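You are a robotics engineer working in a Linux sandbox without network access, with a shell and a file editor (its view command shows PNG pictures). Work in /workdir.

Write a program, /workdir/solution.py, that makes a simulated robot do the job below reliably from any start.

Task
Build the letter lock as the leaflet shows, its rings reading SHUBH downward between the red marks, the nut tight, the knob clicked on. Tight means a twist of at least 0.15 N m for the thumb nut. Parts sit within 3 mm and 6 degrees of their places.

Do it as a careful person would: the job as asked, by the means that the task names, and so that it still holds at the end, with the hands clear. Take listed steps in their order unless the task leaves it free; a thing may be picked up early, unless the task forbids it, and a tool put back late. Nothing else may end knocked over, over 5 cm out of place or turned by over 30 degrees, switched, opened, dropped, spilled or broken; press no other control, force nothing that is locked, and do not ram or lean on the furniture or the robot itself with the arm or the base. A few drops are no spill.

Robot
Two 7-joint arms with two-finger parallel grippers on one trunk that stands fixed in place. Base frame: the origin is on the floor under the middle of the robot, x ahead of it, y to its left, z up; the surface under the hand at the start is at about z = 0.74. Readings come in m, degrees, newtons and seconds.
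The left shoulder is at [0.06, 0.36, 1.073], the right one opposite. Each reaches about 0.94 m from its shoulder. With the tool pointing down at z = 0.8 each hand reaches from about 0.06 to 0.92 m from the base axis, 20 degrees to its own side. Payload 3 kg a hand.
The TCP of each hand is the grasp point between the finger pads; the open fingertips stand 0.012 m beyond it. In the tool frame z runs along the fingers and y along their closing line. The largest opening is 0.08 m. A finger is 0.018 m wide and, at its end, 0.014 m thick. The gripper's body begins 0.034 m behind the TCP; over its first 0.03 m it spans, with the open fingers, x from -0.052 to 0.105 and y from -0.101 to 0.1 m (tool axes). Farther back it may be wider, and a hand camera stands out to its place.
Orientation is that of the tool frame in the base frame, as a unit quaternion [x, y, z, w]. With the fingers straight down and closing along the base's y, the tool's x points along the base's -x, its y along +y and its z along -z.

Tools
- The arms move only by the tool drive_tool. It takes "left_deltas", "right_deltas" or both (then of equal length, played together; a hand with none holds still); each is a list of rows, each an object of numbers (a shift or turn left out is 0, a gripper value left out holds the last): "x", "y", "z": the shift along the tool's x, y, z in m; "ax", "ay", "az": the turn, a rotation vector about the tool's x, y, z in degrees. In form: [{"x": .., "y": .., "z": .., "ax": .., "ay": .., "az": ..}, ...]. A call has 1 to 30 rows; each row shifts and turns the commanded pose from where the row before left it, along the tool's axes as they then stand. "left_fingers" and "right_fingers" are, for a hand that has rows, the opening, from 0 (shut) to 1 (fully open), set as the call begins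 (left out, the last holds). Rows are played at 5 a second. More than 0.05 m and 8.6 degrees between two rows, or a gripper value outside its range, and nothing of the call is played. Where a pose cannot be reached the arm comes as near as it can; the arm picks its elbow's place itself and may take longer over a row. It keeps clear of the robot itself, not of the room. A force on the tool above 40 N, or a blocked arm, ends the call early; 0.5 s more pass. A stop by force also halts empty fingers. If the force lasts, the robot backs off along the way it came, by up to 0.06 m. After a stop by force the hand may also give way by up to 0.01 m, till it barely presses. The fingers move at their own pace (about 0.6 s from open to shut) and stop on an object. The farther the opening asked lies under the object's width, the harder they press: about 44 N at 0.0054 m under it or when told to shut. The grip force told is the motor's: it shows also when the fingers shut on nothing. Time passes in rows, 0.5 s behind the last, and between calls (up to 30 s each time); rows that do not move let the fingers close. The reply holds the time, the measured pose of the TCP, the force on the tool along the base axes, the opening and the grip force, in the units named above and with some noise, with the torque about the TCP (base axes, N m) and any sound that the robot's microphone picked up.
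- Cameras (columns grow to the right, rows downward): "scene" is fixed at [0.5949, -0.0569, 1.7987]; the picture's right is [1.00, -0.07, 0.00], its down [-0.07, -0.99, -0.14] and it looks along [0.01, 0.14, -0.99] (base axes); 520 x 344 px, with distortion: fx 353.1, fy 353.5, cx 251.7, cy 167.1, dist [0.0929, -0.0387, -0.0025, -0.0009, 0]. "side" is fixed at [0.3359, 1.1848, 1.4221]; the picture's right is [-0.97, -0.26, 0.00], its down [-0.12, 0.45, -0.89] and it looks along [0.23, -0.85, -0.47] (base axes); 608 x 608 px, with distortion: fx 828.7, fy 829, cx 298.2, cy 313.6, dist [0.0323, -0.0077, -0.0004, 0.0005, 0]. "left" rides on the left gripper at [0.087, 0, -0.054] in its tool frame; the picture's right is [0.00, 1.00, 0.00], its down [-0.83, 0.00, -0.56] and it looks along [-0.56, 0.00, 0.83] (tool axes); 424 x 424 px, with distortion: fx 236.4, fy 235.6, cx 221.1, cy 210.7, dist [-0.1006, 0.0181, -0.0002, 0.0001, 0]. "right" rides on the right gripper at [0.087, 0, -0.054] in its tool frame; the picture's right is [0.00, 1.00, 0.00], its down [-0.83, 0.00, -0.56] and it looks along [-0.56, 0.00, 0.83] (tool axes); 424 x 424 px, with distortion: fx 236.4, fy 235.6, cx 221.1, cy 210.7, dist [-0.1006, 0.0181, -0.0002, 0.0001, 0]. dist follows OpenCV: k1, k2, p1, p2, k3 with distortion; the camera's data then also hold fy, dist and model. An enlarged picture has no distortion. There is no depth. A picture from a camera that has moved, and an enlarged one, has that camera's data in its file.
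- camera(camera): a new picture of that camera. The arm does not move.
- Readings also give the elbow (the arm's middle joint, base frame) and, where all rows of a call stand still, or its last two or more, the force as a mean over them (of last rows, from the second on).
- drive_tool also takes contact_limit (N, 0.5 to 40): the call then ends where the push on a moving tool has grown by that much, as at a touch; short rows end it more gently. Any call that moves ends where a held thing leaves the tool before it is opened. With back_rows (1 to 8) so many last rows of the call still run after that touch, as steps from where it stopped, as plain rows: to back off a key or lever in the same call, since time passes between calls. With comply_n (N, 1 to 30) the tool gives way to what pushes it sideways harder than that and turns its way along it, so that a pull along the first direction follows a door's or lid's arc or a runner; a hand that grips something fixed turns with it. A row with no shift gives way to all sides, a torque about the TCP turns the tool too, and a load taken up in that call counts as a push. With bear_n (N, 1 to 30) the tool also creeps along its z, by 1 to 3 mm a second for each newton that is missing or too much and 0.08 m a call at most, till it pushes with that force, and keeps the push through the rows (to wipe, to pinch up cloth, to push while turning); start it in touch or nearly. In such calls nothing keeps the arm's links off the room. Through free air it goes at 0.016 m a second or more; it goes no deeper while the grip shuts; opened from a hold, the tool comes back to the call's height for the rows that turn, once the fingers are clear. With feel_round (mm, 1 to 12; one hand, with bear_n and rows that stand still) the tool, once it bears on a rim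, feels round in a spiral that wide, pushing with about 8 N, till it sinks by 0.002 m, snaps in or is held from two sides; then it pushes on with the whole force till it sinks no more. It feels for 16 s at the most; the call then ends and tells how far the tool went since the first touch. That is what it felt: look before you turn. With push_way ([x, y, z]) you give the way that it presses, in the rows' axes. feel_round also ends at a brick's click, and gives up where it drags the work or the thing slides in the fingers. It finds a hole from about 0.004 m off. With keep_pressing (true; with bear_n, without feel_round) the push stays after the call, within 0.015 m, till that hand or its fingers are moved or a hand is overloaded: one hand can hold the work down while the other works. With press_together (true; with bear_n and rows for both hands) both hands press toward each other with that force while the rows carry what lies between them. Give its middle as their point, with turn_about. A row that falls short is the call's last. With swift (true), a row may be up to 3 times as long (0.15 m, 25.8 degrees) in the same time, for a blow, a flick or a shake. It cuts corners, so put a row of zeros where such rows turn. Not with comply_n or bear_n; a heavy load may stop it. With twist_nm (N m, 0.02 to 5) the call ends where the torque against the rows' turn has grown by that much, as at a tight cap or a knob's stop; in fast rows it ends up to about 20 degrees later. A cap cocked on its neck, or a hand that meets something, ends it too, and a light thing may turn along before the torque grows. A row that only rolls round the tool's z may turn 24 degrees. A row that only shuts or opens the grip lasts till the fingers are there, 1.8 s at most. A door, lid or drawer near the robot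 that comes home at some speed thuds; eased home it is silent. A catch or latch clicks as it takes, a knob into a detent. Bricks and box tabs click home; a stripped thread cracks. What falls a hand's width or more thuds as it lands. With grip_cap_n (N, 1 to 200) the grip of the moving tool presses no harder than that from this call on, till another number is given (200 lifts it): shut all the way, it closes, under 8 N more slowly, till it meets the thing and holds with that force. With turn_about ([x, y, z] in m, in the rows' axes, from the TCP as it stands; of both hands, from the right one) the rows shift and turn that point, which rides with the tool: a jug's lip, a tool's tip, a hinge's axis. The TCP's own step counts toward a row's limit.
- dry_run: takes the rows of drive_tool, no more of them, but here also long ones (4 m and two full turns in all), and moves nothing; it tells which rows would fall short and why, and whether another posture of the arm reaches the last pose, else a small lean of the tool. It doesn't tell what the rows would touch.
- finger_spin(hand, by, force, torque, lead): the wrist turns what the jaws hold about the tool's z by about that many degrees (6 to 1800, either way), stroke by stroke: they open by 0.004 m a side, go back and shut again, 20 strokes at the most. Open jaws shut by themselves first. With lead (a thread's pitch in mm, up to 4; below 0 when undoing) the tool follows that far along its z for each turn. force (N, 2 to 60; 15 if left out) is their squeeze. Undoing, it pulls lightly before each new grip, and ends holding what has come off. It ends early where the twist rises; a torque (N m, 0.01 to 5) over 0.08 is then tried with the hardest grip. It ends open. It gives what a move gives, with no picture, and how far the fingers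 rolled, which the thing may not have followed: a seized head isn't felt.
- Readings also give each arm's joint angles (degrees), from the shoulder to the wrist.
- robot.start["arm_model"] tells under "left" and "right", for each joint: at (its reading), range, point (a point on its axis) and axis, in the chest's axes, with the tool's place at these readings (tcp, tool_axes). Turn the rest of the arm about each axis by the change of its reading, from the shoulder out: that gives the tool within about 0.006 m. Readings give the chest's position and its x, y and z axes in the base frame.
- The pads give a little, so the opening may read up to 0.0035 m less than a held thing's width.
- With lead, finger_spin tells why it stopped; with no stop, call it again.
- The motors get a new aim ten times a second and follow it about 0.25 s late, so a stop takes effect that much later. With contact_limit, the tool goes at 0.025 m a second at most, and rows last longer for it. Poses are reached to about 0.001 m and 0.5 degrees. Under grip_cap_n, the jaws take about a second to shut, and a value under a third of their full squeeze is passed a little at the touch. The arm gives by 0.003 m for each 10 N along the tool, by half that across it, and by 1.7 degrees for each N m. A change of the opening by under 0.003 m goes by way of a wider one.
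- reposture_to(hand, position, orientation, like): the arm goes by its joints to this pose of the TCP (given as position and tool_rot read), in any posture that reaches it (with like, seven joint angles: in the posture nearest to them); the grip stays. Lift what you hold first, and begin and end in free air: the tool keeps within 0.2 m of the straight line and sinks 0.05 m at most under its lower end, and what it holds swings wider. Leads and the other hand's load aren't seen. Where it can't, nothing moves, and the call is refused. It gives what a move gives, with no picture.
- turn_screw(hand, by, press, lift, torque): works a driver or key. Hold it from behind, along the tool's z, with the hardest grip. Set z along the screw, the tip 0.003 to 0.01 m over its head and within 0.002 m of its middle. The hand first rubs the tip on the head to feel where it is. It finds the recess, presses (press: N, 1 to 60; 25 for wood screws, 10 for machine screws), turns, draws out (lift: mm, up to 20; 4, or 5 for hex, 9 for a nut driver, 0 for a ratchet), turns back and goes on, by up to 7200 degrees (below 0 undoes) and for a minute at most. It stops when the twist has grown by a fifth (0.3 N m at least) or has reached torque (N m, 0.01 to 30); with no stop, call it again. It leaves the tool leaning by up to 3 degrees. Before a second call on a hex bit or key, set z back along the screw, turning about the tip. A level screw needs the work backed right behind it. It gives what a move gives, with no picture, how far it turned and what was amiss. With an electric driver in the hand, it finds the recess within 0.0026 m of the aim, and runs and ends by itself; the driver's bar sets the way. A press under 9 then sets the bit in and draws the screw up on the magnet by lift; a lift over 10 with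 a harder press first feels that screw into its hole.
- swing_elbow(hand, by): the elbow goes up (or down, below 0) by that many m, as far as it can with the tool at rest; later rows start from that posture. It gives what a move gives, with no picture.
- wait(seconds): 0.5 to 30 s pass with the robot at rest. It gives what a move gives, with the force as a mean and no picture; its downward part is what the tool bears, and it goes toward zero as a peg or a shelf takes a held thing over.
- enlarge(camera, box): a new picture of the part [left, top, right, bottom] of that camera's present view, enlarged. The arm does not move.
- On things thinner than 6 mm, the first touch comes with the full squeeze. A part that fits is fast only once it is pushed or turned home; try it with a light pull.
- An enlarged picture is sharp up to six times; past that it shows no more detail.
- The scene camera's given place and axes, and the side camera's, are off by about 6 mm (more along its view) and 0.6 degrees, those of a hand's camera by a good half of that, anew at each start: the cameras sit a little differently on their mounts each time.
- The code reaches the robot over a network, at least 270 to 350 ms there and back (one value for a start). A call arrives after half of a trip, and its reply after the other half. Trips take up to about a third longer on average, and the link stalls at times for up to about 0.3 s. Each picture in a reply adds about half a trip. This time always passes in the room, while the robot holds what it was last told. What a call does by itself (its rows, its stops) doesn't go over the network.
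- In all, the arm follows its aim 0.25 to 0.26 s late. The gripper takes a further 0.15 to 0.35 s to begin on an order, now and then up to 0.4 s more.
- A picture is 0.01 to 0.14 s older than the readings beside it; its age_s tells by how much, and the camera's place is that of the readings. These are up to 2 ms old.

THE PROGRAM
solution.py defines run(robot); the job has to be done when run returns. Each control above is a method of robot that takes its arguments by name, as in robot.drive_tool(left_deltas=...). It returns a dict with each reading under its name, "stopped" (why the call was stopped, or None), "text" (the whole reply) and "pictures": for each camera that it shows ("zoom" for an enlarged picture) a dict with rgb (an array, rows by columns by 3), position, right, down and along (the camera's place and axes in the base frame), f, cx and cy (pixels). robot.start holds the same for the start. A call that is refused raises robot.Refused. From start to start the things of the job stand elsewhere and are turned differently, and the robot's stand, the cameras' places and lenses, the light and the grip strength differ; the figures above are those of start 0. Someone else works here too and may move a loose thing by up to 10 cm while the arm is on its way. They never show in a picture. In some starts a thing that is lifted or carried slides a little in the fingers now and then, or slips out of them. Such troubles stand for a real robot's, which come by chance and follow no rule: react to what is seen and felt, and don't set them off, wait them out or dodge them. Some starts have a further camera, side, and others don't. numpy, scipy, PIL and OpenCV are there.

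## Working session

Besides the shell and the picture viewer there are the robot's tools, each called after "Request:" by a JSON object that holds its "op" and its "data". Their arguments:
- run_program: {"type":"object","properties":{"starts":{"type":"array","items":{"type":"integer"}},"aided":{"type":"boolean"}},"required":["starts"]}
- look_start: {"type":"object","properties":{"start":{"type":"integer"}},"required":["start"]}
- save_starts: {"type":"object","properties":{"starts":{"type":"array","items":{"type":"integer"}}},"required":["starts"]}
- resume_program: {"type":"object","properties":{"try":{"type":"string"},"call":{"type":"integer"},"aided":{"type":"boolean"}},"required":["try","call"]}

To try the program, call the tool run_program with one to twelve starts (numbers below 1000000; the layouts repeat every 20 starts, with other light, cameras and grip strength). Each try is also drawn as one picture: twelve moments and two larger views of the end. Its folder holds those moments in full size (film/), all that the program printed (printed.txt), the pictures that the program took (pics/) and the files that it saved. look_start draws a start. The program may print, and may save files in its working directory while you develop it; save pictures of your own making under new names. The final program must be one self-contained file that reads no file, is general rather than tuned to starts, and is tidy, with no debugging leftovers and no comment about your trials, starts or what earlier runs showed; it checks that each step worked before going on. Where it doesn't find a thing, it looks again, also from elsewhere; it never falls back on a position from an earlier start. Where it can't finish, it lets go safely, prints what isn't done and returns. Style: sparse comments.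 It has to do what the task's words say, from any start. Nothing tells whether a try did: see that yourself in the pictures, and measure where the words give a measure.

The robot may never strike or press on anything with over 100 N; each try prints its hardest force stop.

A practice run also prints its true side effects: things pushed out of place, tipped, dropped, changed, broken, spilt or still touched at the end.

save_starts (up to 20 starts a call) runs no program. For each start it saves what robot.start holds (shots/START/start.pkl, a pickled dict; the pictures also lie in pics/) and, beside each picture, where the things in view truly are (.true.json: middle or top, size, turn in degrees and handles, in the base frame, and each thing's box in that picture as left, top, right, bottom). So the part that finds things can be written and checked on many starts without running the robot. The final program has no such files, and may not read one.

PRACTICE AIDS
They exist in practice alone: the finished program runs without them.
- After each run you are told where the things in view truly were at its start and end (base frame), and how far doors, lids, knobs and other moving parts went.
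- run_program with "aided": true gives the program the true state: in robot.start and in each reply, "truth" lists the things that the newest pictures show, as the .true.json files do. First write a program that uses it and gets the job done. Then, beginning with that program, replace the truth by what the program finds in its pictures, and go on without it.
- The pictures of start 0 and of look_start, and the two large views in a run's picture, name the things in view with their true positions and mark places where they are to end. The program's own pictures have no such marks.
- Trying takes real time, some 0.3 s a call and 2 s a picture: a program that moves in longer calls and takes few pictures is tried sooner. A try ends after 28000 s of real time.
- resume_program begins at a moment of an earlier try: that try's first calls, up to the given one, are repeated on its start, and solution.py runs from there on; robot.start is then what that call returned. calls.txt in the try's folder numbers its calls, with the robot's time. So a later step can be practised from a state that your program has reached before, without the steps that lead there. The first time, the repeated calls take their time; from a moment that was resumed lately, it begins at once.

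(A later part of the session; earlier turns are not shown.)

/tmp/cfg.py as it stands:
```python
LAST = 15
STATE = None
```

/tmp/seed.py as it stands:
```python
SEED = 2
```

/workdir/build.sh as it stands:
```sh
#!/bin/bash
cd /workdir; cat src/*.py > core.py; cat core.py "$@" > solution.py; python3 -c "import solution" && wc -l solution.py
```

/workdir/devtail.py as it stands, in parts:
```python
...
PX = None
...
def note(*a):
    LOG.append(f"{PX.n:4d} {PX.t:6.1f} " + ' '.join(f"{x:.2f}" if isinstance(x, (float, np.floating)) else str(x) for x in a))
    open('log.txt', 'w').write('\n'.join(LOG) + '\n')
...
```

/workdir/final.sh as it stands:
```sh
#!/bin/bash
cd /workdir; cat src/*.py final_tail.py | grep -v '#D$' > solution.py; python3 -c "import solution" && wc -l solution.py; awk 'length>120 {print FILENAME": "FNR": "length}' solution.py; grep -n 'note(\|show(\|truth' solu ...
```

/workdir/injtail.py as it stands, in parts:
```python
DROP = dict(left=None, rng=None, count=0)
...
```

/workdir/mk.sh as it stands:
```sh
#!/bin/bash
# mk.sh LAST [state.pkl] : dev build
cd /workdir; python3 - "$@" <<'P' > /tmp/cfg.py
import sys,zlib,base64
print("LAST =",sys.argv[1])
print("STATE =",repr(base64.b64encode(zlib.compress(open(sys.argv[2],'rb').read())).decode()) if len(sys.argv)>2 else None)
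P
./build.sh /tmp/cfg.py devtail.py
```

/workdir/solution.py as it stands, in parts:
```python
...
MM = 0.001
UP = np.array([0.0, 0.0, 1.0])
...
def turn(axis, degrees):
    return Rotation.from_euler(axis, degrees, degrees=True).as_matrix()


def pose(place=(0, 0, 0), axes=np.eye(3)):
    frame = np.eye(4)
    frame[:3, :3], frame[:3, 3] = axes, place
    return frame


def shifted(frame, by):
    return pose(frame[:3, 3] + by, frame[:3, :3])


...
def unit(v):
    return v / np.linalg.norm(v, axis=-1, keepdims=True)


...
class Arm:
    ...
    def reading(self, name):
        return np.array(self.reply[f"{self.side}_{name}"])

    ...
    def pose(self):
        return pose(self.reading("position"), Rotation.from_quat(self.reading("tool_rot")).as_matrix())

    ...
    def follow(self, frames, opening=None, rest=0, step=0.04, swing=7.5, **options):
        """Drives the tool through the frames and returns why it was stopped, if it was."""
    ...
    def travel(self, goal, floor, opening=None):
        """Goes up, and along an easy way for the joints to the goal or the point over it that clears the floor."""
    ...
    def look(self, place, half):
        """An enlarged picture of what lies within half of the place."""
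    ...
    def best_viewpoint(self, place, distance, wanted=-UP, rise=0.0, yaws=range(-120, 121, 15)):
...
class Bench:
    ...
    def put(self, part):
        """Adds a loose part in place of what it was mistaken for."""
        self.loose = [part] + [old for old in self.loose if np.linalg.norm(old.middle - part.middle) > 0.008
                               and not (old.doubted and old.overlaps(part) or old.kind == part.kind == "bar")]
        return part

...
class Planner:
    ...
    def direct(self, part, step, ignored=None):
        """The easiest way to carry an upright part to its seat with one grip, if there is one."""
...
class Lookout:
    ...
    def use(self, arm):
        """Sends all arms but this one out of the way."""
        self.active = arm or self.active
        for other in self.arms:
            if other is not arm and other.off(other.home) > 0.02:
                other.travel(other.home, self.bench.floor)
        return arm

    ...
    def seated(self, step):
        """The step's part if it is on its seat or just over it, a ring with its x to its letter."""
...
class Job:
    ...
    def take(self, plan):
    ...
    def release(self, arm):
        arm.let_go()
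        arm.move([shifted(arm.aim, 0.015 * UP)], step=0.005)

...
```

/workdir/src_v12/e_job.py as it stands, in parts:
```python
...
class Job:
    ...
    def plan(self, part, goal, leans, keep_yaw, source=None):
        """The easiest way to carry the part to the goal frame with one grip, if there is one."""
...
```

View /workdir/v/m.png

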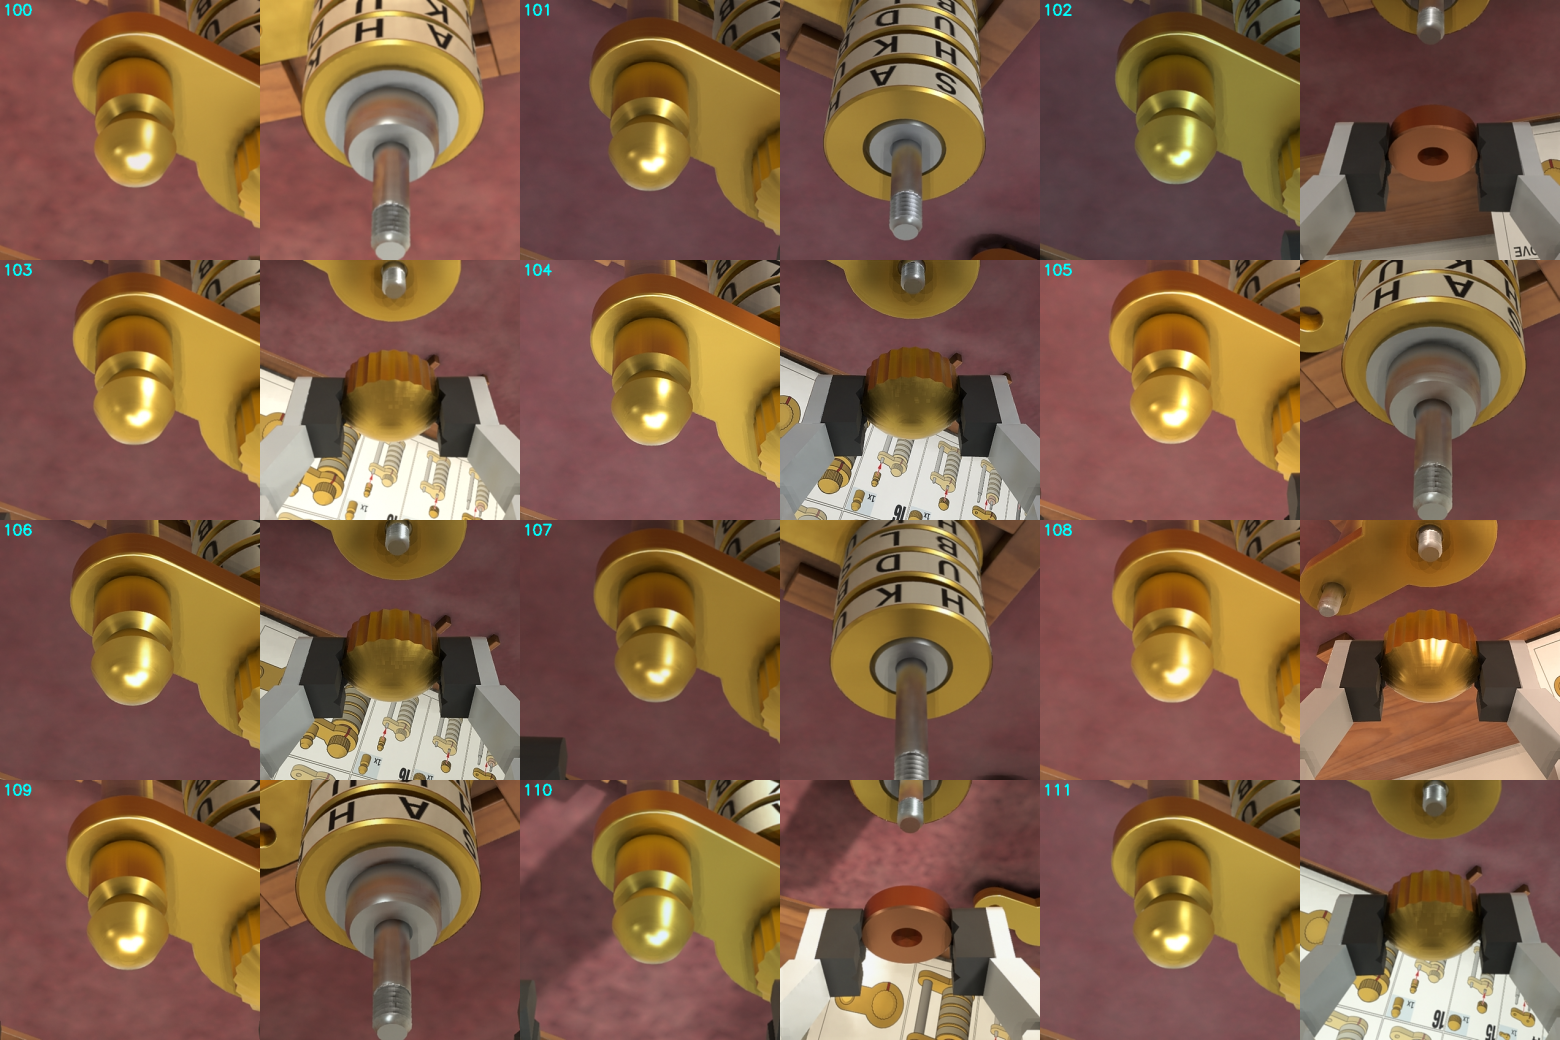

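```bash
cd /workdir; cat > checktail.py <<'E'
def endcheck(job):
    b, L = job.bench, job.lookout; PX.capped = True; DROP['count'] = 99
    axis = b.base.frame[:3, 3]
    arm = L.use(job.arms[int(axis[1] < 0)]); place = axis + [-0.022, 0, 0.048]
    arm.travel(arm.best_viewpoint(place, 0.25, unit(np.array([1, 0, -0.55])), rise=8, yaws=(-15, 0, 15)), b.floor)
    cv2.imwrite('front.png', arm.look(place, 0.06).rgb[..., ::-1])
    for index in (14, 13):
        step = job.steps[index]; old = b.built.pop(index)
        part = b.put(L.seated(step) or old); plan = job.planner.direct(part, step); job.take(plan); arm = plan.arm
        if index == 14:
            z = arm.pose[2, 3]; stop = arm.follow([shifted(arm.aim, 0.005 * UP)], step=0.0003, contact_limit=4)
            note('CHECK knob', bool(stop), 'rose', (arm.pose[2, 3] - z) / MM, arm.reply.get('heard'), arm.lost)
        else:
            arm.follow([], rest=3); zero = arm.reading('ft_torque')[2]; T = []
            for k in range(14):
                arm.follow([arm.aim @ pose(axes=turn('z', -0.5 if k < 10 else -3))], rest=2); T.append(arm.reading('ft_torque')[2] - zero)
            note('CHECK nut undo', round(float(zero), 2), np.array(T) * 100)
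        job.release(arm); b.built.insert(index, old)
_finish = Job.finish
def finish(self):
    if len(self.bench.built) == 15:
        try: endcheck(self)
        except Exception:
            import traceback; note('CHECK failed', traceback.format_exc())
    _finish(self)
Job.finish = finish
E
echo "SEED = 3" > /tmp/seed.py; ./mk.sh 15; ./build.sh /tmp/cfg.py /tmp/seed.py devtail.py injtail.py checktail.py
```

```text
1836 solution.py
1887 solution.py
```

Request:
{"op": "run_program", "data": {"starts": [46,53,54,58,72,74,76,77,79,62,64,70], "aided": true}}

```text
start 46: the program ran to its end; ended at 2238 s after 865 calls; force stops 0; side effects: none; picture: runs/019_start46/film.png
truly, at the start (base frame, m): steel hub middle [0.624, 0.113, 0.764], turned -90.0 degrees; letter ring middle [0.624, -0.137, 0.763], turned -20.0 degrees; steel hub middle [0.624, 0.181, 0.764], turned -90.0 degrees; letter ring middle [0.624, -0.215, 0.763], turned 110.0 degrees; steel hub middle [0.624, 0.249, 0.764], turned -90.0 degrees; letter ring middle [0.624, -0.293, 0.763], turned -130.0 degrees; steel hub middle [0.678, 0.157, 0.764], turned 101.0 degrees; letter ring middle [0.699, -0.176, 0.763], turned 40.0 degrees; steel hub middle [0.694, 0.215, 0.764], turned -90.0 degrees; letter ring middle [0.699, -0.254, 0.763], turned -70.0 degrees; copper spacer middle [0.772, -0.027, 0.762], turned -100.0 degrees; shackle bar middle [0.784, -0.152, 0.811], turned -90.0 degrees; end plate middle [0.784, 0.15, 0.771], turned -90.0 degrees; thumb nut middle [0.784, -0.227, 0.767], turned -90.0 degrees; bar knob middle [0.766, -0.303, 0.771], turned 21.0 degrees; lock spindle middle [0.679, -0.005, 0.812], turned -90.0 degrees
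truly, at the end (base frame, m): steel hub middle [0.678, 0.014, 0.778], turned -90.0 degrees; letter ring middle [0.678, 0.015, 0.779], turned -113.0 degrees; steel hub middle [0.678, 0.014, 0.791], turned -79.0 degrees; letter ring middle [0.678, 0.015, 0.791], turned 67.0 degrees; steel hub middle [0.679, 0.014, 0.803], turned -93.0 degrees; letter ring middle [0.678, 0.014, 0.804], turned 158.0 degrees; steel hub middle [0.679, 0.014, 0.816], turned 87.0 degrees; letter ring middle [0.679, 0.014, 0.816], turned -112.0 degrees; steel hub middle [0.678, 0.014, 0.828], turned -89.0 degrees; letter ring middle [0.678, 0.014, 0.829], turned -23.0 degrees; copper spacer middle [0.679, 0.014, 0.838], turned -136.0 degrees; shackle bar middle [0.68, -0.033, 0.813], turned -80.0 degrees; end plate middle [0.679, -0.004, 0.846], turned -89.0 degrees; thumb nut middle [0.679, 0.014, 0.859], turned -33.0 degrees; bar knob middle [0.68, -0.033, 0.864], turned 22.0 degrees
hub: the left arm was stopped: stopped in row 4 (left hand): the held thing left the tool; the commanded pose is now the measured one
ring U: the right arm was stopped: the held thing left the tool (injected)
hub: the left arm was stopped: stopped in row 9 (left hand): the held thing left the tool; the commanded pose is now the measured one
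spacer: the right arm was stopped: the held thing left the tool (injected)
nut: the right arm was stopped: the held thing left the tool (injected)
nut: the right arm was stopped: the held thing left the tool (injected)
nut: the right arm was stopped: the held thing left the tool (injected)
nut: the left arm was stopped: stopped in row 16 (left hand): the held thing left the tool; the commanded pose is now the measured one
865 2238.2

start 53: the program ran to its end; ended at 2245 s after 864 calls; force stops 0; side effects: none; picture: runs/019_start53/film.png
truly, at the start (base frame, m): steel hub middle [0.574, 0.113, 0.764], turned -90.0 degrees; letter ring middle [0.574, -0.137, 0.763], turned -20.0 degrees; steel hub middle [0.574, 0.181, 0.764], turned -90.0 degrees; letter ring middle [0.574, -0.215, 0.763], turned 110.0 degrees; steel hub middle [0.574, 0.249, 0.764], turned -90.0 degrees; letter ring middle [0.574, -0.293, 0.763], turned -130.0 degrees; steel hub middle [0.644, 0.147, 0.764], turned -90.0 degrees; letter ring middle [0.649, -0.176, 0.763], turned 40.0 degrees; steel hub middle [0.644, 0.215, 0.764], turned -90.0 degrees; letter ring middle [0.649, -0.254, 0.763], turned -70.0 degrees; copper spacer middle [0.526, 0.073, 0.762], turned 5.0 degrees; shackle bar middle [0.734, -0.152, 0.811], turned -90.0 degrees; end plate middle [0.734, 0.15, 0.771], turned -90.0 degrees; thumb nut middle [0.734, -0.227, 0.767], turned -90.0 degrees; bar knob middle [0.734, -0.292, 0.771], turned -90.0 degrees; lock spindle middle [0.629, -0.005, 0.812], turned -90.0 degrees
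truly, at the end (base frame, m): steel hub middle [0.629, 0.013, 0.778], turned -89.0 degrees; letter ring middle [0.629, 0.013, 0.791], turned 69.0 degrees; steel hub middle [0.628, 0.013, 0.791], turned 93.0 degrees; letter ring middle [0.629, 0.013, 0.779], turned -113.0 degrees; steel hub middle [0.628, 0.013, 0.803], turned -87.0 degrees; letter ring middle [0.629, 0.013, 0.804], turned 159.0 degrees; steel hub middle [0.628, 0.013, 0.816], turned -64.0 degrees; letter ring middle [0.628, 0.013, 0.816], turned -112.0 degrees; steel hub middle [0.629, 0.013, 0.828], turned -88.0 degrees; letter ring middle [0.629, 0.013, 0.829], turned -22.0 degrees; copper spacer middle [0.629, 0.013, 0.838], turned 6.0 degrees; shackle bar middle [0.63, -0.033, 0.813], turned -63.0 degrees; end plate middle [0.629, -0.005, 0.846], turned -89.0 degrees; thumb nut middle [0.629, 0.013, 0.859], turned -86.0 degrees; bar knob middle [0.63, -0.033, 0.864], turned -88.0 degrees
ring H: the right arm was stopped: the held thing left the tool (injected)
ring H: the ring is no longer where it was seen
hub: the left arm was stopped: the held thing left the tool (injected)
hub: the left arm was stopped: the held thing left the tool (injected)
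bar: the bar has shifted in the fingers
bar: the right arm was stopped: the held thing left the tool (injected)
nut: the right arm was stopped: the held thing left the tool (injected)
nut: the right arm was stopped: stopped in row 2 (right hand): the held thing left the tool; the commanded pose is now the measured one
864 2245.2

start 54: the program ran to its end; ended at 1966 s after 761 calls; force stops 0; side effects: none; picture: runs/019_start54/film.png
truly, at the start (base frame, m): steel hub middle [0.624, 0.113, 0.764], turned -90.0 degrees; letter ring middle [0.624, -0.137, 0.763], turned -20.0 degrees; steel hub middle [0.624, 0.181, 0.764], turned -90.0 degrees; letter ring middle [0.604, -0.232, 0.763], turned -41.0 degrees; steel hub middle [0.622, 0.269, 0.764], turned 95.0 degrees; letter ring middle [0.632, -0.309, 0.763], turned -131.0 degrees; steel hub middle [0.694, 0.147, 0.764], turned -90.0 degrees; letter ring middle [0.699, -0.176, 0.763], turned 40.0 degrees; steel hub middle [0.694, 0.215, 0.764], turned -90.0 degrees; letter ring middle [0.709, -0.274, 0.763], turned -60.0 degrees; copper spacer middle [0.792, 0.354, 0.762], turned -22.0 degrees; shackle bar middle [0.784, -0.152, 0.811], turned -90.0 degrees; end plate middle [0.784, 0.15, 0.771], turned -90.0 degrees; thumb nut middle [0.784, -0.227, 0.767], turned -90.0 degrees; bar knob middle [0.784, -0.292, 0.771], turned -90.0 degrees; lock spindle middle [0.679, -0.005, 0.812], turned -90.0 degrees
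truly, at the end (base frame, m): steel hub middle [0.678, 0.013, 0.791], turned -91.0 degrees; letter ring middle [0.679, 0.013, 0.779], turned -112.0 degrees; steel hub middle [0.679, 0.013, 0.778], turned -88.0 degrees; letter ring middle [0.678, 0.013, 0.791], turned 68.0 degrees; steel hub middle [0.678, 0.013, 0.803], turned 100.0 degrees; letter ring middle [0.678, 0.013, 0.804], turned 158.0 degrees; steel hub middle [0.679, 0.013, 0.816], turned -69.0 degrees; letter ring middle [0.679, 0.013, 0.816], turned -112.0 degrees; steel hub middle [0.679, 0.013, 0.828], turned -90.0 degrees; letter ring middle [0.679, 0.013, 0.829], turned -21.0 degrees; copper spacer middle [0.679, 0.013, 0.838], turned -18.0 degrees; shackle bar middle [0.68, -0.032, 0.813], turned -79.0 degrees; end plate middle [0.679, -0.005, 0.846], turned -87.0 degrees; thumb nut middle [0.679, 0.013, 0.859], turned 143.0 degrees; bar knob middle [0.68, -0.032, 0.864], turned -78.0 degrees
hub: the hub is no longer where it was seen
plate: the left arm was stopped: the held thing left the tool (injected)
nut: the right arm was stopped: the held thing left the tool (injected)
knob: the right arm was stopped: the held thing left the tool (injected)
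761 1966.2

start 58: the program ran to its end; ended at 3506 s after 1252 calls; force stops 0; side effects: none; picture: runs/019_start58/film.png
truly, at the start (base frame, m): steel hub middle [0.606, 0.219, 0.764], turned 140.0 degrees; letter ring middle [0.624, -0.037, 0.763], turned -20.0 degrees; steel hub middle [0.624, 0.281, 0.764], turned -90.0 degrees; letter ring middle [0.624, -0.115, 0.763], turned 110.0 degrees; steel hub middle [0.624, 0.349, 0.764], turned -90.0 degrees; letter ring middle [0.62, -0.209, 0.763], turned 105.0 degrees; steel hub middle [0.694, 0.247, 0.764], turned -90.0 degrees; letter ring middle [0.699, -0.076, 0.763], turned 40.0 degrees; steel hub middle [0.694, 0.315, 0.764], turned -90.0 degrees; letter ring middle [0.699, -0.154, 0.763], turned -70.0 degrees; copper spacer middle [0.805, 0.045, 0.762], turned -114.0 degrees; shackle bar middle [0.784, -0.052, 0.811], turned -90.0 degrees; end plate middle [0.784, 0.25, 0.771], turned -90.0 degrees; thumb nut middle [0.784, -0.127, 0.767], turned -90.0 degrees; bar knob middle [0.784, -0.192, 0.771], turned -90.0 degrees; lock spindle middle [0.679, 0.095, 0.812], turned -90.0 degrees
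truly, at the end (base frame, m): steel hub middle [0.68, 0.113, 0.778], turned 110.0 degrees; letter ring middle [0.68, 0.112, 0.779], turned -105.0 degrees; steel hub middle [0.68, 0.113, 0.791], turned -178.0 degrees; letter ring middle [0.71, 0.249, 0.772], turned 146.0 degrees; steel hub middle [0.679, 0.113, 0.803], turned -88.0 degrees; letter ring middle [0.68, 0.113, 0.791], turned 68.0 degrees; steel hub middle [0.696, 0.251, 0.764], turned -87.0 degrees; letter ring middle [0.679, 0.114, 0.803], turned 157.0 degrees; steel hub middle [0.68, 0.113, 0.815], turned -90.0 degrees; letter ring middle [0.679, 0.114, 0.816], turned -112.0 degrees; copper spacer middle [0.805, 0.045, 0.762], turned -114.0 degrees; shackle bar middle [0.784, -0.052, 0.811], turned -90.0 degrees; end plate middle [0.784, 0.25, 0.771], turned -90.0 degrees; thumb nut middle [0.784, -0.127, 0.767], turned -90.0 degrees; bar knob middle [0.784, -0.192, 0.771], turned -90.0 degrees
hub: the left arm was stopped: the held thing left the tool (injected)
hub: the left arm was stopped: the held thing left the tool (injected)
ring B: the right arm was stopped: the held thing left the tool (injected)
ring B: the left arm was stopped: the held thing left the tool (injected)
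hub: the left arm was stopped: the held thing left the tool (injected)
hub: the left arm was stopped: stopped in row 1 (left hand): the held thing left the tool; the commanded pose is now the measured one
ring U: the right arm was stopped: stopped in row 11 (right hand): the held thing left the tool; the commanded pose is now the measured one
hub: no hub was found
hub: the fingers met something on their way to the hub
hub: no hub was found
KeyError('time cap')
1252 3506.1

start 72: the program ran to its end; ended at 1812 s after 687 calls; force stops 0; side effects: none; picture: runs/019_start72/film.png
truly, at the start (base frame, m): steel hub middle [0.674, 0.063, 0.764], turned -90.0 degrees; letter ring middle [0.665, -0.179, 0.763], turned -68.0 degrees; steel hub middle [0.674, 0.131, 0.764], turned -90.0 degrees; letter ring middle [0.674, -0.265, 0.763], turned 110.0 degrees; steel hub middle [0.674, 0.199, 0.764], turned -90.0 degrees; letter ring middle [0.667, -0.356, 0.763], turned 50.0 degrees; steel hub middle [0.744, 0.097, 0.764], turned -90.0 degrees; letter ring middle [0.749, -0.226, 0.763], turned 40.0 degrees; steel hub middle [0.744, 0.165, 0.764], turned -90.0 degrees; letter ring middle [0.749, -0.304, 0.763], turned -70.0 degrees; copper spacer middle [0.676, 0.263, 0.762], turned -16.0 degrees; shackle bar middle [0.834, -0.202, 0.811], turned -90.0 degrees; end plate middle [0.834, 0.1, 0.771], turned -90.0 degrees; thumb nut middle [0.834, -0.277, 0.767], turned -90.0 degrees; bar knob middle [0.834, -0.342, 0.771], turned -90.0 degrees; lock spindle middle [0.729, -0.055, 0.812], turned -90.0 degrees
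truly, at the end (base frame, m): steel hub middle [0.728, -0.037, 0.778], turned -98.0 degrees; letter ring middle [0.728, -0.037, 0.779], turned -110.0 degrees; steel hub middle [0.729, -0.037, 0.791], turned -108.0 degrees; letter ring middle [0.729, -0.037, 0.791], turned 70.0 degrees; steel hub middle [0.728, -0.036, 0.803], turned -87.0 degrees; letter ring middle [0.728, -0.036, 0.804], turned 160.0 degrees; steel hub middle [0.728, -0.037, 0.816], turned -87.0 degrees; letter ring middle [0.728, -0.037, 0.816], turned -111.0 degrees; steel hub middle [0.728, -0.037, 0.828], turned -90.0 degrees; letter ring middle [0.728, -0.036, 0.829], turned -21.0 degrees; copper spacer middle [0.728, -0.037, 0.838], turned -13.0 degrees; shackle bar middle [0.729, -0.082, 0.813], turned 144.0 degrees; end plate middle [0.729, -0.054, 0.846], turned -88.0 degrees; thumb nut middle [0.729, -0.037, 0.859], turned -94.0 degrees; bar knob middle [0.729, -0.082, 0.864], turned -88.0 degrees
bar: the right arm was stopped: the held thing left the tool (injected)
687 1812.0

start 74: the program ran to its end; ended at 3159 s after 1130 calls; force stops 0; side effects: none; picture: runs/019_start74/film.png
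truly, at the start (base frame, m): steel hub middle [0.624, 0.113, 0.764], turned -90.0 degrees; letter ring middle [0.624, -0.137, 0.763], turned -20.0 degrees; steel hub middle [0.624, 0.181, 0.764], turned -90.0 degrees; letter ring middle [0.604, -0.232, 0.763], turned -41.0 degrees; steel hub middle [0.622, 0.269, 0.764], turned 95.0 degrees; letter ring middle [0.632, -0.309, 0.763], turned -131.0 degrees; steel hub middle [0.694, 0.147, 0.764], turned -90.0 degrees; letter ring middle [0.699, -0.176, 0.763], turned 40.0 degrees; steel hub middle [0.694, 0.215, 0.764], turned -90.0 degrees; letter ring middle [0.709, -0.274, 0.763], turned -60.0 degrees; copper spacer middle [0.792, 0.354, 0.762], turned -22.0 degrees; shackle bar middle [0.784, -0.152, 0.811], turned -90.0 degrees; end plate middle [0.784, 0.15, 0.771], turned -90.0 degrees; thumb nut middle [0.784, -0.227, 0.767], turned -90.0 degrees; bar knob middle [0.784, -0.292, 0.771], turned -90.0 degrees; lock spindle middle [0.679, -0.005, 0.812], turned -90.0 degrees
truly, at the end (base frame, m): steel hub middle [0.68, 0.013, 0.778], turned -82.0 degrees; letter ring middle [0.68, 0.012, 0.779], turned -113.0 degrees; steel hub middle [0.679, 0.013, 0.791], turned -91.0 degrees; letter ring middle [0.679, 0.014, 0.828], turned -22.0 degrees; steel hub middle [0.679, 0.014, 0.803], turned 96.0 degrees; letter ring middle [0.679, 0.013, 0.791], turned 66.0 degrees; steel hub middle [0.679, 0.014, 0.815], turned 63.0 degrees; letter ring middle [0.679, 0.014, 0.803], turned 158.0 degrees; steel hub middle [0.679, 0.014, 0.828], turned 176.0 degrees; letter ring middle [0.68, 0.014, 0.816], turned -114.0 degrees; copper spacer middle [0.679, 0.013, 0.838], turned -22.0 degrees; shackle bar middle [0.68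, -0.033, 0.813], turned -80.0 degrees; end plate middle [0.784, 0.15, 0.771], turned -90.0 degrees; thumb nut middle [0.784, -0.227, 0.767], turned -90.0 degrees; bar knob middle [0.784, -0.292, 0.771], turned -90.0 degrees
ring H: the ring is no longer where it was seen
ring H: the right arm was stopped: the held thing left the tool (injected)
hub: the left arm was stopped: the held thing left the tool (injected)
hub: the left arm was stopped: the held thing left the tool (injected)
plate: no plate was found
plate: no plate was found
plate: no plate was found
Trouble('the plate could not be fitted')
1130 3158.6

start 76: the program ran to its end; ended at 2180 s after 786 calls; force stops 0; side effects: none; picture: runs/019_start76/film.png
truly, at the start (base frame, m): steel hub middle [0.574, 0.213, 0.764], turned -90.0 degrees; letter ring middle [0.574, -0.037, 0.763], turned -20.0 degrees; steel hub middle [0.574, 0.281, 0.764], turned -90.0 degrees; letter ring middle [0.574, -0.115, 0.763], turned 110.0 degrees; steel hub middle [0.573, 0.336, 0.764], turned -123.0 degrees; letter ring middle [0.574, -0.193, 0.763], turned -130.0 degrees; steel hub middle [0.644, 0.247, 0.764], turned -90.0 degrees; letter ring middle [0.649, -0.076, 0.763], turned 40.0 degrees; steel hub middle [0.644, 0.315, 0.764], turned -90.0 degrees; letter ring middle [0.649, -0.154, 0.763], turned -70.0 degrees; copper spacer middle [0.772, 0.273, 0.762], turned -31.0 degrees; shackle bar middle [0.734, -0.052, 0.811], turned -90.0 degrees; end plate middle [0.734, 0.25, 0.771], turned -90.0 degrees; thumb nut middle [0.75, -0.131, 0.767], turned -152.0 degrees; bar knob middle [0.734, -0.192, 0.771], turned -90.0 degrees; lock spindle middle [0.629, 0.095, 0.812], turned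 -90.0 degrees
truly, at the end (base frame, m): steel hub middle [0.629, 0.113, 0.778], turned 130.0 degrees; letter ring middle [0.629, 0.112, 0.779], turned -110.0 degrees; steel hub middle [0.629, 0.113, 0.791], turned -88.0 degrees; letter ring middle [0.629, 0.113, 0.791], turned 68.0 degrees; steel hub middle [0.629, 0.112, 0.803], turned -125.0 degrees; letter ring middle [0.629, 0.112, 0.803], turned 157.0 degrees; steel hub middle [0.629, 0.112, 0.815], turned -68.0 degrees; letter ring middle [0.629, 0.112, 0.816], turned -113.0 degrees; steel hub middle [0.629, 0.113, 0.828], turned -91.0 degrees; letter ring middle [0.63, 0.112, 0.828], turned -21.0 degrees; copper spacer middle [0.629, 0.112, 0.838], turned -27.0 degrees; shackle bar middle [0.819, 0.209, 0.747], turned 1.0 degrees; end plate middle [0.734, 0.25, 0.771], turned -90.0 degrees; thumb nut middle [0.75, -0.131, 0.767], turned -152.0 degrees; bar knob middle [0.734, -0.192, 0.771], turned -90.0 degrees
hub: the left arm was stopped: the held thing left the tool (injected)
bar: the right arm was stopped: the held thing left the tool (injected)
bar: no bar was found
AttributeError("'NoneType' object has no attribute 'kind'")
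786 2179.9

start 77: the program ran to its end; ended at 1490 s after 631 calls; force stops 0; side effects: none; picture: runs/019_start77/film.png
truly, at the start (base frame, m): steel hub middle [0.592, 0.103, 0.764], turned -45.0 degrees; letter ring middle [0.574, -0.137, 0.763], turned -20.0 degrees; steel hub middle [0.574, 0.181, 0.764], turned -90.0 degrees; letter ring middle [0.574, -0.215, 0.763], turned 110.0 degrees; steel hub middle [0.574, 0.249, 0.764], turned -90.0 degrees; letter ring middle [0.574, -0.293, 0.763], turned -130.0 degrees; steel hub middle [0.644, 0.147, 0.764], turned -90.0 degrees; letter ring middle [0.649, -0.176, 0.763], turned 40.0 degrees; steel hub middle [0.644, 0.215, 0.764], turned -90.0 degrees; letter ring middle [0.649, -0.254, 0.763], turned -70.0 degrees; copper spacer middle [0.828, -0.053, 0.744], turned 105.0 degrees; shackle bar middle [0.734, -0.152, 0.811], turned -90.0 degrees; end plate middle [0.734, 0.15, 0.771], turned -90.0 degrees; thumb nut middle [0.734, -0.227, 0.767], turned -90.0 degrees; bar knob middle [0.751, -0.277, 0.771], turned 12.0 degrees; lock spindle middle [0.629, -0.005, 0.812], turned -90.0 degrees
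truly, at the end (base frame, m): steel hub middle [0.629, 0.014, 0.778], turned -57.0 degrees; letter ring middle [0.629, 0.014, 0.779], turned -113.0 degrees; steel hub middle [0.629, 0.014, 0.791], turned -90.0 degrees; letter ring middle [0.629, 0.014, 0.791], turned 67.0 degrees; steel hub middle [0.629, 0.013, 0.803], turned -90.0 degrees; letter ring middle [0.629, 0.013, 0.803], turned 157.0 degrees; steel hub middle [0.63, 0.014, 0.815], turned -68.0 degrees; letter ring middle [0.63, 0.014, 0.816], turned -113.0 degrees; steel hub middle [0.629, 0.014, 0.828], turned -88.0 degrees; letter ring middle [0.628, 0.014, 0.828], turned -23.0 degrees; copper spacer middle [0.629, 0.014, 0.838], turned 71.0 degrees; shackle bar middle [0.615, -0.034, 0.813], turned -90.0 degrees; end plate middle [0.697, -0.032, 0.762], turned -118.0 degrees; thumb nut middle [0.734, -0.227, 0.767], turned -90.0 degrees; bar knob middle [0.751, -0.277, 0.771], turned 12.0 degrees
ring U: the right arm was stopped: the held thing left the tool (injected)
ring U: the right arm was stopped: the held thing left the tool (injected)
plate: the left arm was stopped: the held thing left the tool (injected)
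AttributeError("'NoneType' object has no attribute 'kind'")
631 1489.5

start 79: the program ran to its end; ended at 2054 s after 801 calls; force stops 0; side effects: none; picture: runs/019_start79/film.png
truly, at the start (base frame, m): steel hub middle [0.674, 0.013, 0.764], turned -90.0 degrees; letter ring middle [0.674, -0.237, 0.763], turned -20.0 degrees; steel hub middle [0.663, 0.089, 0.764], turned -6.0 degrees; letter ring middle [0.674, -0.315, 0.763], turned 110.0 degrees; steel hub middle [0.673, 0.165, 0.764], turned -28.0 degrees; letter ring middle [0.674, -0.393, 0.763], turned -130.0 degrees; steel hub middle [0.744, 0.047, 0.764], turned -90.0 degrees; letter ring middle [0.749, -0.276, 0.763], turned 40.0 degrees; steel hub middle [0.744, 0.115, 0.764], turned -90.0 degrees; letter ring middle [0.749, -0.354, 0.763], turned -70.0 degrees; copper spacer middle [0.567, 0.125, 0.744], turned -80.0 degrees; shackle bar middle [0.834, -0.252, 0.811], turned -90.0 degrees; end plate middle [0.834, 0.05, 0.771], turned -90.0 degrees; thumb nut middle [0.834, -0.327, 0.767], turned -90.0 degrees; bar knob middle [0.834, -0.392, 0.771], turned -90.0 degrees; lock spindle middle [0.729, -0.105, 0.812], turned -90.0 degrees
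truly, at the end (base frame, m): steel hub middle [0.729, -0.086, 0.778], turned -95.0 degrees; letter ring middle [0.73, -0.086, 0.779], turned -111.0 degrees; steel hub middle [0.729, -0.086, 0.803], turned -11.0 degrees; letter ring middle [0.729, -0.086, 0.804], turned 159.0 degrees; steel hub middle [0.73, -0.086, 0.816], turned -27.0 degrees; letter ring middle [0.73, -0.085, 0.791], turned 69.0 degrees; steel hub middle [0.729, -0.086, 0.828], turned -88.0 degrees; letter ring middle [0.73, -0.086, 0.816], turned -111.0 degrees; steel hub middle [0.729, -0.086, 0.791], turned 55.0 degrees; letter ring middle [0.729, -0.086, 0.829], turned -22.0 degrees; copper spacer middle [0.729, -0.086, 0.838], turned 51.0 degrees; shackle bar middle [0.73, -0.132, 0.813], turned -59.0 degrees; end plate middle [0.73, -0.105, 0.846], turned -89.0 degrees; thumb nut middle [0.729, -0.086, 0.859], turned -96.0 degrees; bar knob middle [0.73, -0.132, 0.864], turned -163.0 degrees
hub: the left arm was stopped: the held thing left the tool (injected)
plate: the left arm was stopped: the held thing left the tool (injected)
knob: the right arm was stopped: the held thing left the tool (injected)
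801 2053.8

start 62: the program ran to its end; ended at 3103 s after 1094 calls; force stops 0; side effects: none; picture: runs/019_start62/film.png
truly, at the start (base frame, m): steel hub middle [0.574, 0.163, 0.764], turned -90.0 degrees; letter ring middle [0.574, -0.087, 0.763], turned -20.0 degrees; steel hub middle [0.567, 0.225, 0.764], turned -2.0 degrees; letter ring middle [0.574, -0.165, 0.763], turned 110.0 degrees; steel hub middle [0.578, 0.284, 0.764], turned 11.0 degrees; letter ring middle [0.574, -0.243, 0.763], turned -130.0 degrees; steel hub middle [0.643, 0.21, 0.764], turned -27.0 degrees; letter ring middle [0.649, -0.126, 0.763], turned 40.0 degrees; steel hub middle [0.644, 0.265, 0.764], turned -90.0 degrees; letter ring middle [0.649, -0.204, 0.763], turned -70.0 degrees; copper spacer middle [0.772, 0.178, 0.762], turned 4.0 degrees; shackle bar middle [0.734, -0.102, 0.811], turned -90.0 degrees; end plate middle [0.734, 0.2, 0.771], turned -90.0 degrees; thumb nut middle [0.717, -0.173, 0.767], turned -11.0 degrees; bar knob middle [0.734, -0.242, 0.771], turned -90.0 degrees; lock spindle middle [0.629, 0.045, 0.812], turned -90.0 degrees
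truly, at the end (base frame, m): steel hub middle [0.629, 0.063, 0.791], turned -92.0 degrees; letter ring middle [0.629, 0.064, 0.779], turned -116.0 degrees; steel hub middle [0.629, 0.064, 0.803], turned -1.0 degrees; letter ring middle [0.629, 0.064, 0.803], turned 157.0 degrees; steel hub middle [0.629, 0.064, 0.778], turned 13.0 degrees; letter ring middle [0.628, 0.064, 0.791], turned 68.0 degrees; steel hub middle [0.629, 0.064, 0.815], turned -23.0 degrees; letter ring middle [0.629, 0.064, 0.816], turned -112.0 degrees; steel hub middle [0.629, 0.063, 0.828], turned -83.0 degrees; letter ring middle [0.568, 0.236, 0.763], turned 3.0 degrees; copper spacer middle [0.772, 0.178, 0.762], turned 4.0 degrees; shackle bar middle [0.734, -0.102, 0.811], turned -90.0 degrees; end plate middle [0.734, 0.2, 0.771], turned -90.0 degrees; thumb nut middle [0.717, -0.173, 0.767], turned -11.0 degrees; bar knob middle [0.734, -0.242, 0.771], turned -90.0 degrees
truly, parts that move: door lever turns from 0 (shut) to 40 (open) degrees: -0 at the start, -0 to -0 on the way, -0 at the end
ring H: the left arm was stopped: the held thing left the tool (injected)
ring H: the right arm was stopped: the held thing left the tool (injected)
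hub: the left arm was stopped: stopped in row 6 (left hand): the held thing left the tool; the commanded pose is now the measured one
ring S: the right arm was stopped: the held thing left the tool (injected)
ring S: the left arm was stopped: the held thing left the tool (injected)
ring S: no ring was found
ring S: no ring was found
ring S: no ring was found
Trouble('the ring S could not be fitted')
1094 3103.0

start 64: the program ran to its end; ended at 2683 s after 937 calls; force stops 0; side effects: none; picture: runs/019_start64/film.png
truly, at the start (base frame, m): steel hub middle [0.624, 0.213, 0.764], turned -90.0 degrees; letter ring middle [0.624, -0.037, 0.763], turned -20.0 degrees; steel hub middle [0.611, 0.295, 0.764], turned -100.0 degrees; letter ring middle [0.624, -0.115, 0.763], turned 110.0 degrees; steel hub middle [0.624, 0.349, 0.764], turned -90.0 degrees; letter ring middle [0.624, -0.193, 0.763], turned -130.0 degrees; steel hub middle [0.694, 0.247, 0.764], turned -90.0 degrees; letter ring middle [0.699, -0.076, 0.763], turned 40.0 degrees; steel hub middle [0.679, 0.322, 0.764], turned 11.0 degrees; letter ring middle [0.699, -0.154, 0.763], turned -70.0 degrees; copper spacer middle [0.603, 0.142, 0.762], turned -150.0 degrees; shackle bar middle [0.784, -0.052, 0.811], turned -90.0 degrees; end plate middle [0.784, 0.25, 0.771], turned -90.0 degrees; thumb nut middle [0.784, -0.127, 0.767], turned -90.0 degrees; bar knob middle [0.784, -0.192, 0.771], turned -90.0 degrees; lock spindle middle [0.679, 0.095, 0.812], turned -90.0 degrees
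truly, at the end (base frame, m): steel hub middle [0.679, 0.113, 0.778], turned -89.0 degrees; letter ring middle [0.679, 0.113, 0.779], turned -113.0 degrees; steel hub middle [0.679, 0.114, 0.791], turned -33.0 degrees; letter ring middle [0.679, 0.114, 0.791], turned 69.0 degrees; steel hub middle [0.678, 0.114, 0.803], turned -100.0 degrees; letter ring middle [0.679, 0.113, 0.816], turned -113.0 degrees; steel hub middle [0.679, 0.114, 0.815], turned 102.0 degrees; letter ring middle [0.677, 0.114, 0.803], turned 158.0 degrees; steel hub middle [0.679, 0.114, 0.828], turned 2.0 degrees; letter ring middle [0.679, 0.114, 0.828], turned -21.0 degrees; copper spacer middle [0.679, 0.113, 0.838], turned -150.0 degrees; shackle bar middle [0.704, 0.095, 0.778], turned -27.0 degrees; end plate middle [0.784, 0.25, 0.771], turned -90.0 degrees; thumb nut middle [0.784, -0.127, 0.767], turned -90.0 degrees; bar knob middle [0.784, -0.192, 0.771], turned -90.0 degrees
hub: the left arm was stopped: the held thing left the tool (injected)
ring B: the right arm was stopped: the held thing left the tool (injected)
ring U: the ring is no longer where it was seen
bar: the right arm was stopped: the held thing left the tool (injected)
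bar: the bar cannot be reached
bar: the bar cannot be reached
bar: the bar cannot be reached
bar: no bar was found
AttributeError("'NoneType' object has no attribute 'kind'")
937 2683.0

start 70: the program ran to its end; ended at 2393 s after 923 calls; force stops 0; side effects: none; picture: runs/019_start70/film.png
truly, at the start (base frame, m): steel hub middle [0.562, 0.149, 0.764], turned 106.0 degrees; letter ring middle [0.556, -0.069, 0.763], turned 122.0 degrees; steel hub middle [0.574, 0.231, 0.764], turned -90.0 degrees; letter ring middle [0.569, -0.156, 0.763], turned 0.0 degrees; steel hub middle [0.574, 0.299, 0.764], turned -90.0 degrees; letter ring middle [0.574, -0.243, 0.763], turned -130.0 degrees; steel hub middle [0.644, 0.179, 0.764], turned -21.0 degrees; letter ring middle [0.649, -0.126, 0.763], turned 40.0 degrees; steel hub middle [0.644, 0.265, 0.764], turned -90.0 degrees; letter ring middle [0.649, -0.204, 0.763], turned -70.0 degrees; copper spacer middle [0.72, 0.033, 0.762], turned -132.0 degrees; shackle bar middle [0.734, -0.102, 0.811], turned -90.0 degrees; end plate middle [0.734, 0.2, 0.771], turned -90.0 degrees; thumb nut middle [0.734, -0.177, 0.767], turned -90.0 degrees; bar knob middle [0.734, -0.242, 0.771], turned -90.0 degrees; lock spindle middle [0.629, 0.045, 0.812], turned -90.0 degrees
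truly, at the end (base frame, m): steel hub middle [0.629, 0.064, 0.778], turned 104.0 degrees; letter ring middle [0.63, 0.064, 0.779], turned -112.0 degrees; steel hub middle [0.63, 0.063, 0.791], turned -89.0 degrees; letter ring middle [0.63, 0.063, 0.791], turned 67.0 degrees; steel hub middle [0.629, 0.063, 0.803], turned -169.0 degrees; letter ring middle [0.629, 0.063, 0.804], turned 158.0 degrees; steel hub middle [0.63, 0.064, 0.816], turned -6.0 degrees; letter ring middle [0.63, 0.064, 0.816], turned -114.0 degrees; steel hub middle [0.63, 0.063, 0.828], turned -90.0 degrees; letter ring middle [0.63, 0.063, 0.829], turned -24.0 degrees; copper spacer middle [0.63, 0.063, 0.838], turned -137.0 degrees; shackle bar middle [0.63, 0.018, 0.813], turned -89.0 degrees; end plate middle [0.63, 0.045, 0.846], turned -90.0 degrees; thumb nut middle [0.629, 0.063, 0.859], turned -100.0 degrees; bar knob middle [0.63, 0.018, 0.864], turned 44.0 degrees
hub: the left arm was stopped: the held thing left the tool (injected)
plate: the left arm was stopped: the held thing left the tool (injected)
plate: the right arm was stopped: the held thing left the tool (injected)
plate: the right arm was stopped: the held thing left the tool (injected)
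knob: the right arm was stopped: the held thing left the tool (injected)
923 2392.7
```

```bash
cd /workdir; cp final_v17.py solution.py; grep -h -A14 Traceback runs/019_start{76,77,64}/log.txt | cut -c1-200; grep -H "CHECK\|drag" runs/019_*/log.txt | cut -c9-230
```

```text
 782 2166.9 Traceback (most recent call last):
  File "solution.py", line 1832, in run
    snapshot(job, index); job.fit(job.steps[index])
                          ~~~~~~~^^^^^^^^^^^^^^^^^^
  File "solution.py", line 1730, in fit
    fast = self.advance(step, found, bool(part))
  File "solution.py", line 1687, in advance
    self.relay(part, step)
    ~~~~~~~~~~^^^^^^^^^^^^
  File "solution.py", line 1563, in relay
    self.drag(part)
    ~~~~~~~~~^^^^^^
  File "solution.py", line 1556, in drag
    self.lift(arm)
    ~~~~~~~~~^^^^^
--
 627 1479.4 Traceback (most recent call last):
  File "solution.py", line 1832, in run
    snapshot(job, index); job.fit(job.steps[index])
                          ~~~~~~~^^^^^^^^^^^^^^^^^^
  File "solution.py", line 1730, in fit
    fast = self.advance(step, found, bool(part))
  File "solution.py", line 1687, in advance
    self.relay(part, step)
    ~~~~~~~~~~^^^^^^^^^^^^
  File "solution.py", line 1563, in relay
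    self.drag(part)
    ~~~~~~~~~^^^^^^
  File "solution.py", line 1556, in drag
    self.lift(arm)
    ~~~~~~~~~^^^^^
--
 934 2674.1 Traceback (most recent call last):
  File "solution.py", line 1832, in run
    snapshot(job, index); job.fit(job.steps[index])
                          ~~~~~~~^^^^^^^^^^^^^^^^^^
  File "solution.py", line 1730, in fit
    fast = self.advance(step, found, bool(part))
  File "solution.py", line 1687, in advance
    self.relay(part, step)
    ~~~~~~~~~~^^^^^^^^^^^^
  File "solution.py", line 1563, in relay
    self.drag(part)
    ~~~~~~~~~^^^^^^
  File "solution.py", line 1556, in drag
    self.lift(arm)
    ~~~~~~~~~^^^^^
_start46/log.txt: 830 2172.7 CHECK knob True rose 0.00 None False
_start46/log.txt: 861 2227.7 CHECK nut undo 0.02 [-11. -10. -13. -11.  -7.  -6.  -9.  -3.  -5.  -5.  -1.  -6. -12. -24.]
_start53/log.txt: 830 2178.8 CHECK knob True rose 0.00 None False
_start53/log.txt: 860 2233.9 CHECK nut undo 0.04 [-11.  -7. -10.  -8.  -6.  -8.  -8.  -9. -11.  -7.  -1.  -9. -19. -23.]
_start54/log.txt: 727 1900.0 CHECK knob True rose 0.10 None False
_start54/log.txt: 757 1955.4 CHECK nut undo 0.04 [ -8. -15. -14. -11.  -5. -11. -15. -14. -11.  -8. -19. -16. -13. -12.]
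_start64/log.txt:    self.drag(part)
_start64/log.txt:  File "solution.py", line 1556, in drag
_start70/log.txt: 890 2335.8 CHECK knob True rose 0.10 None False
_start70/log.txt: 918 2381.4 CHECK nut undo 0.01 [ -1.  -5.  -7. -12. -13. -11. -14. -12. -13. -13. -14. -17. -11. -13.]
_start72/log.txt: 655 1757.1 CHECK knob True rose 0.20 None False
_start72/log.txt: 683 1801.5 CHECK nut undo 0.03 [-14.  -8.  -4.  -7. -18. -17. -23. -23. -21. -15. -19. -16. -15.  -5.]
_start76/log.txt: 781 2164.7 drag [ 6.5  0.8 27.9] [-21.3 -27.8   0. ] [ 0.4 -0.6  0.4] left -150.00 45.00
_start76/log.txt: 782 2166.9 dragged [ 7.6 -0.9 29.6] [0.5 0.6 0.6]
_start76/log.txt:    self.drag(part)
_start76/log.txt:  File "solution.py", line 1556, in drag
_start77/log.txt: 626 1476.1 drag [1.1 1.4 1.8] [34.7 -4.6  0. ] [-0.3 -0.7  0.1] right -60.00 30.00
_start77/log.txt: 627 1479.4 dragged [ 31.2   3.8 -10.6] [-0.9 -0.1  3.5]
_start77/log.txt:    self.drag(part)
_start77/log.txt:  File "solution.py", line 1556, in drag
_start79/log.txt: 769 2000.8 CHECK knob True rose 0.20 None False
_start79/log.txt: 797 2044.9 CHECK nut undo -0.03 [ -3.  -5. -11. -11. -15. -13. -15. -13. -14. -13.  -7. -11.  -6. -10.]
```

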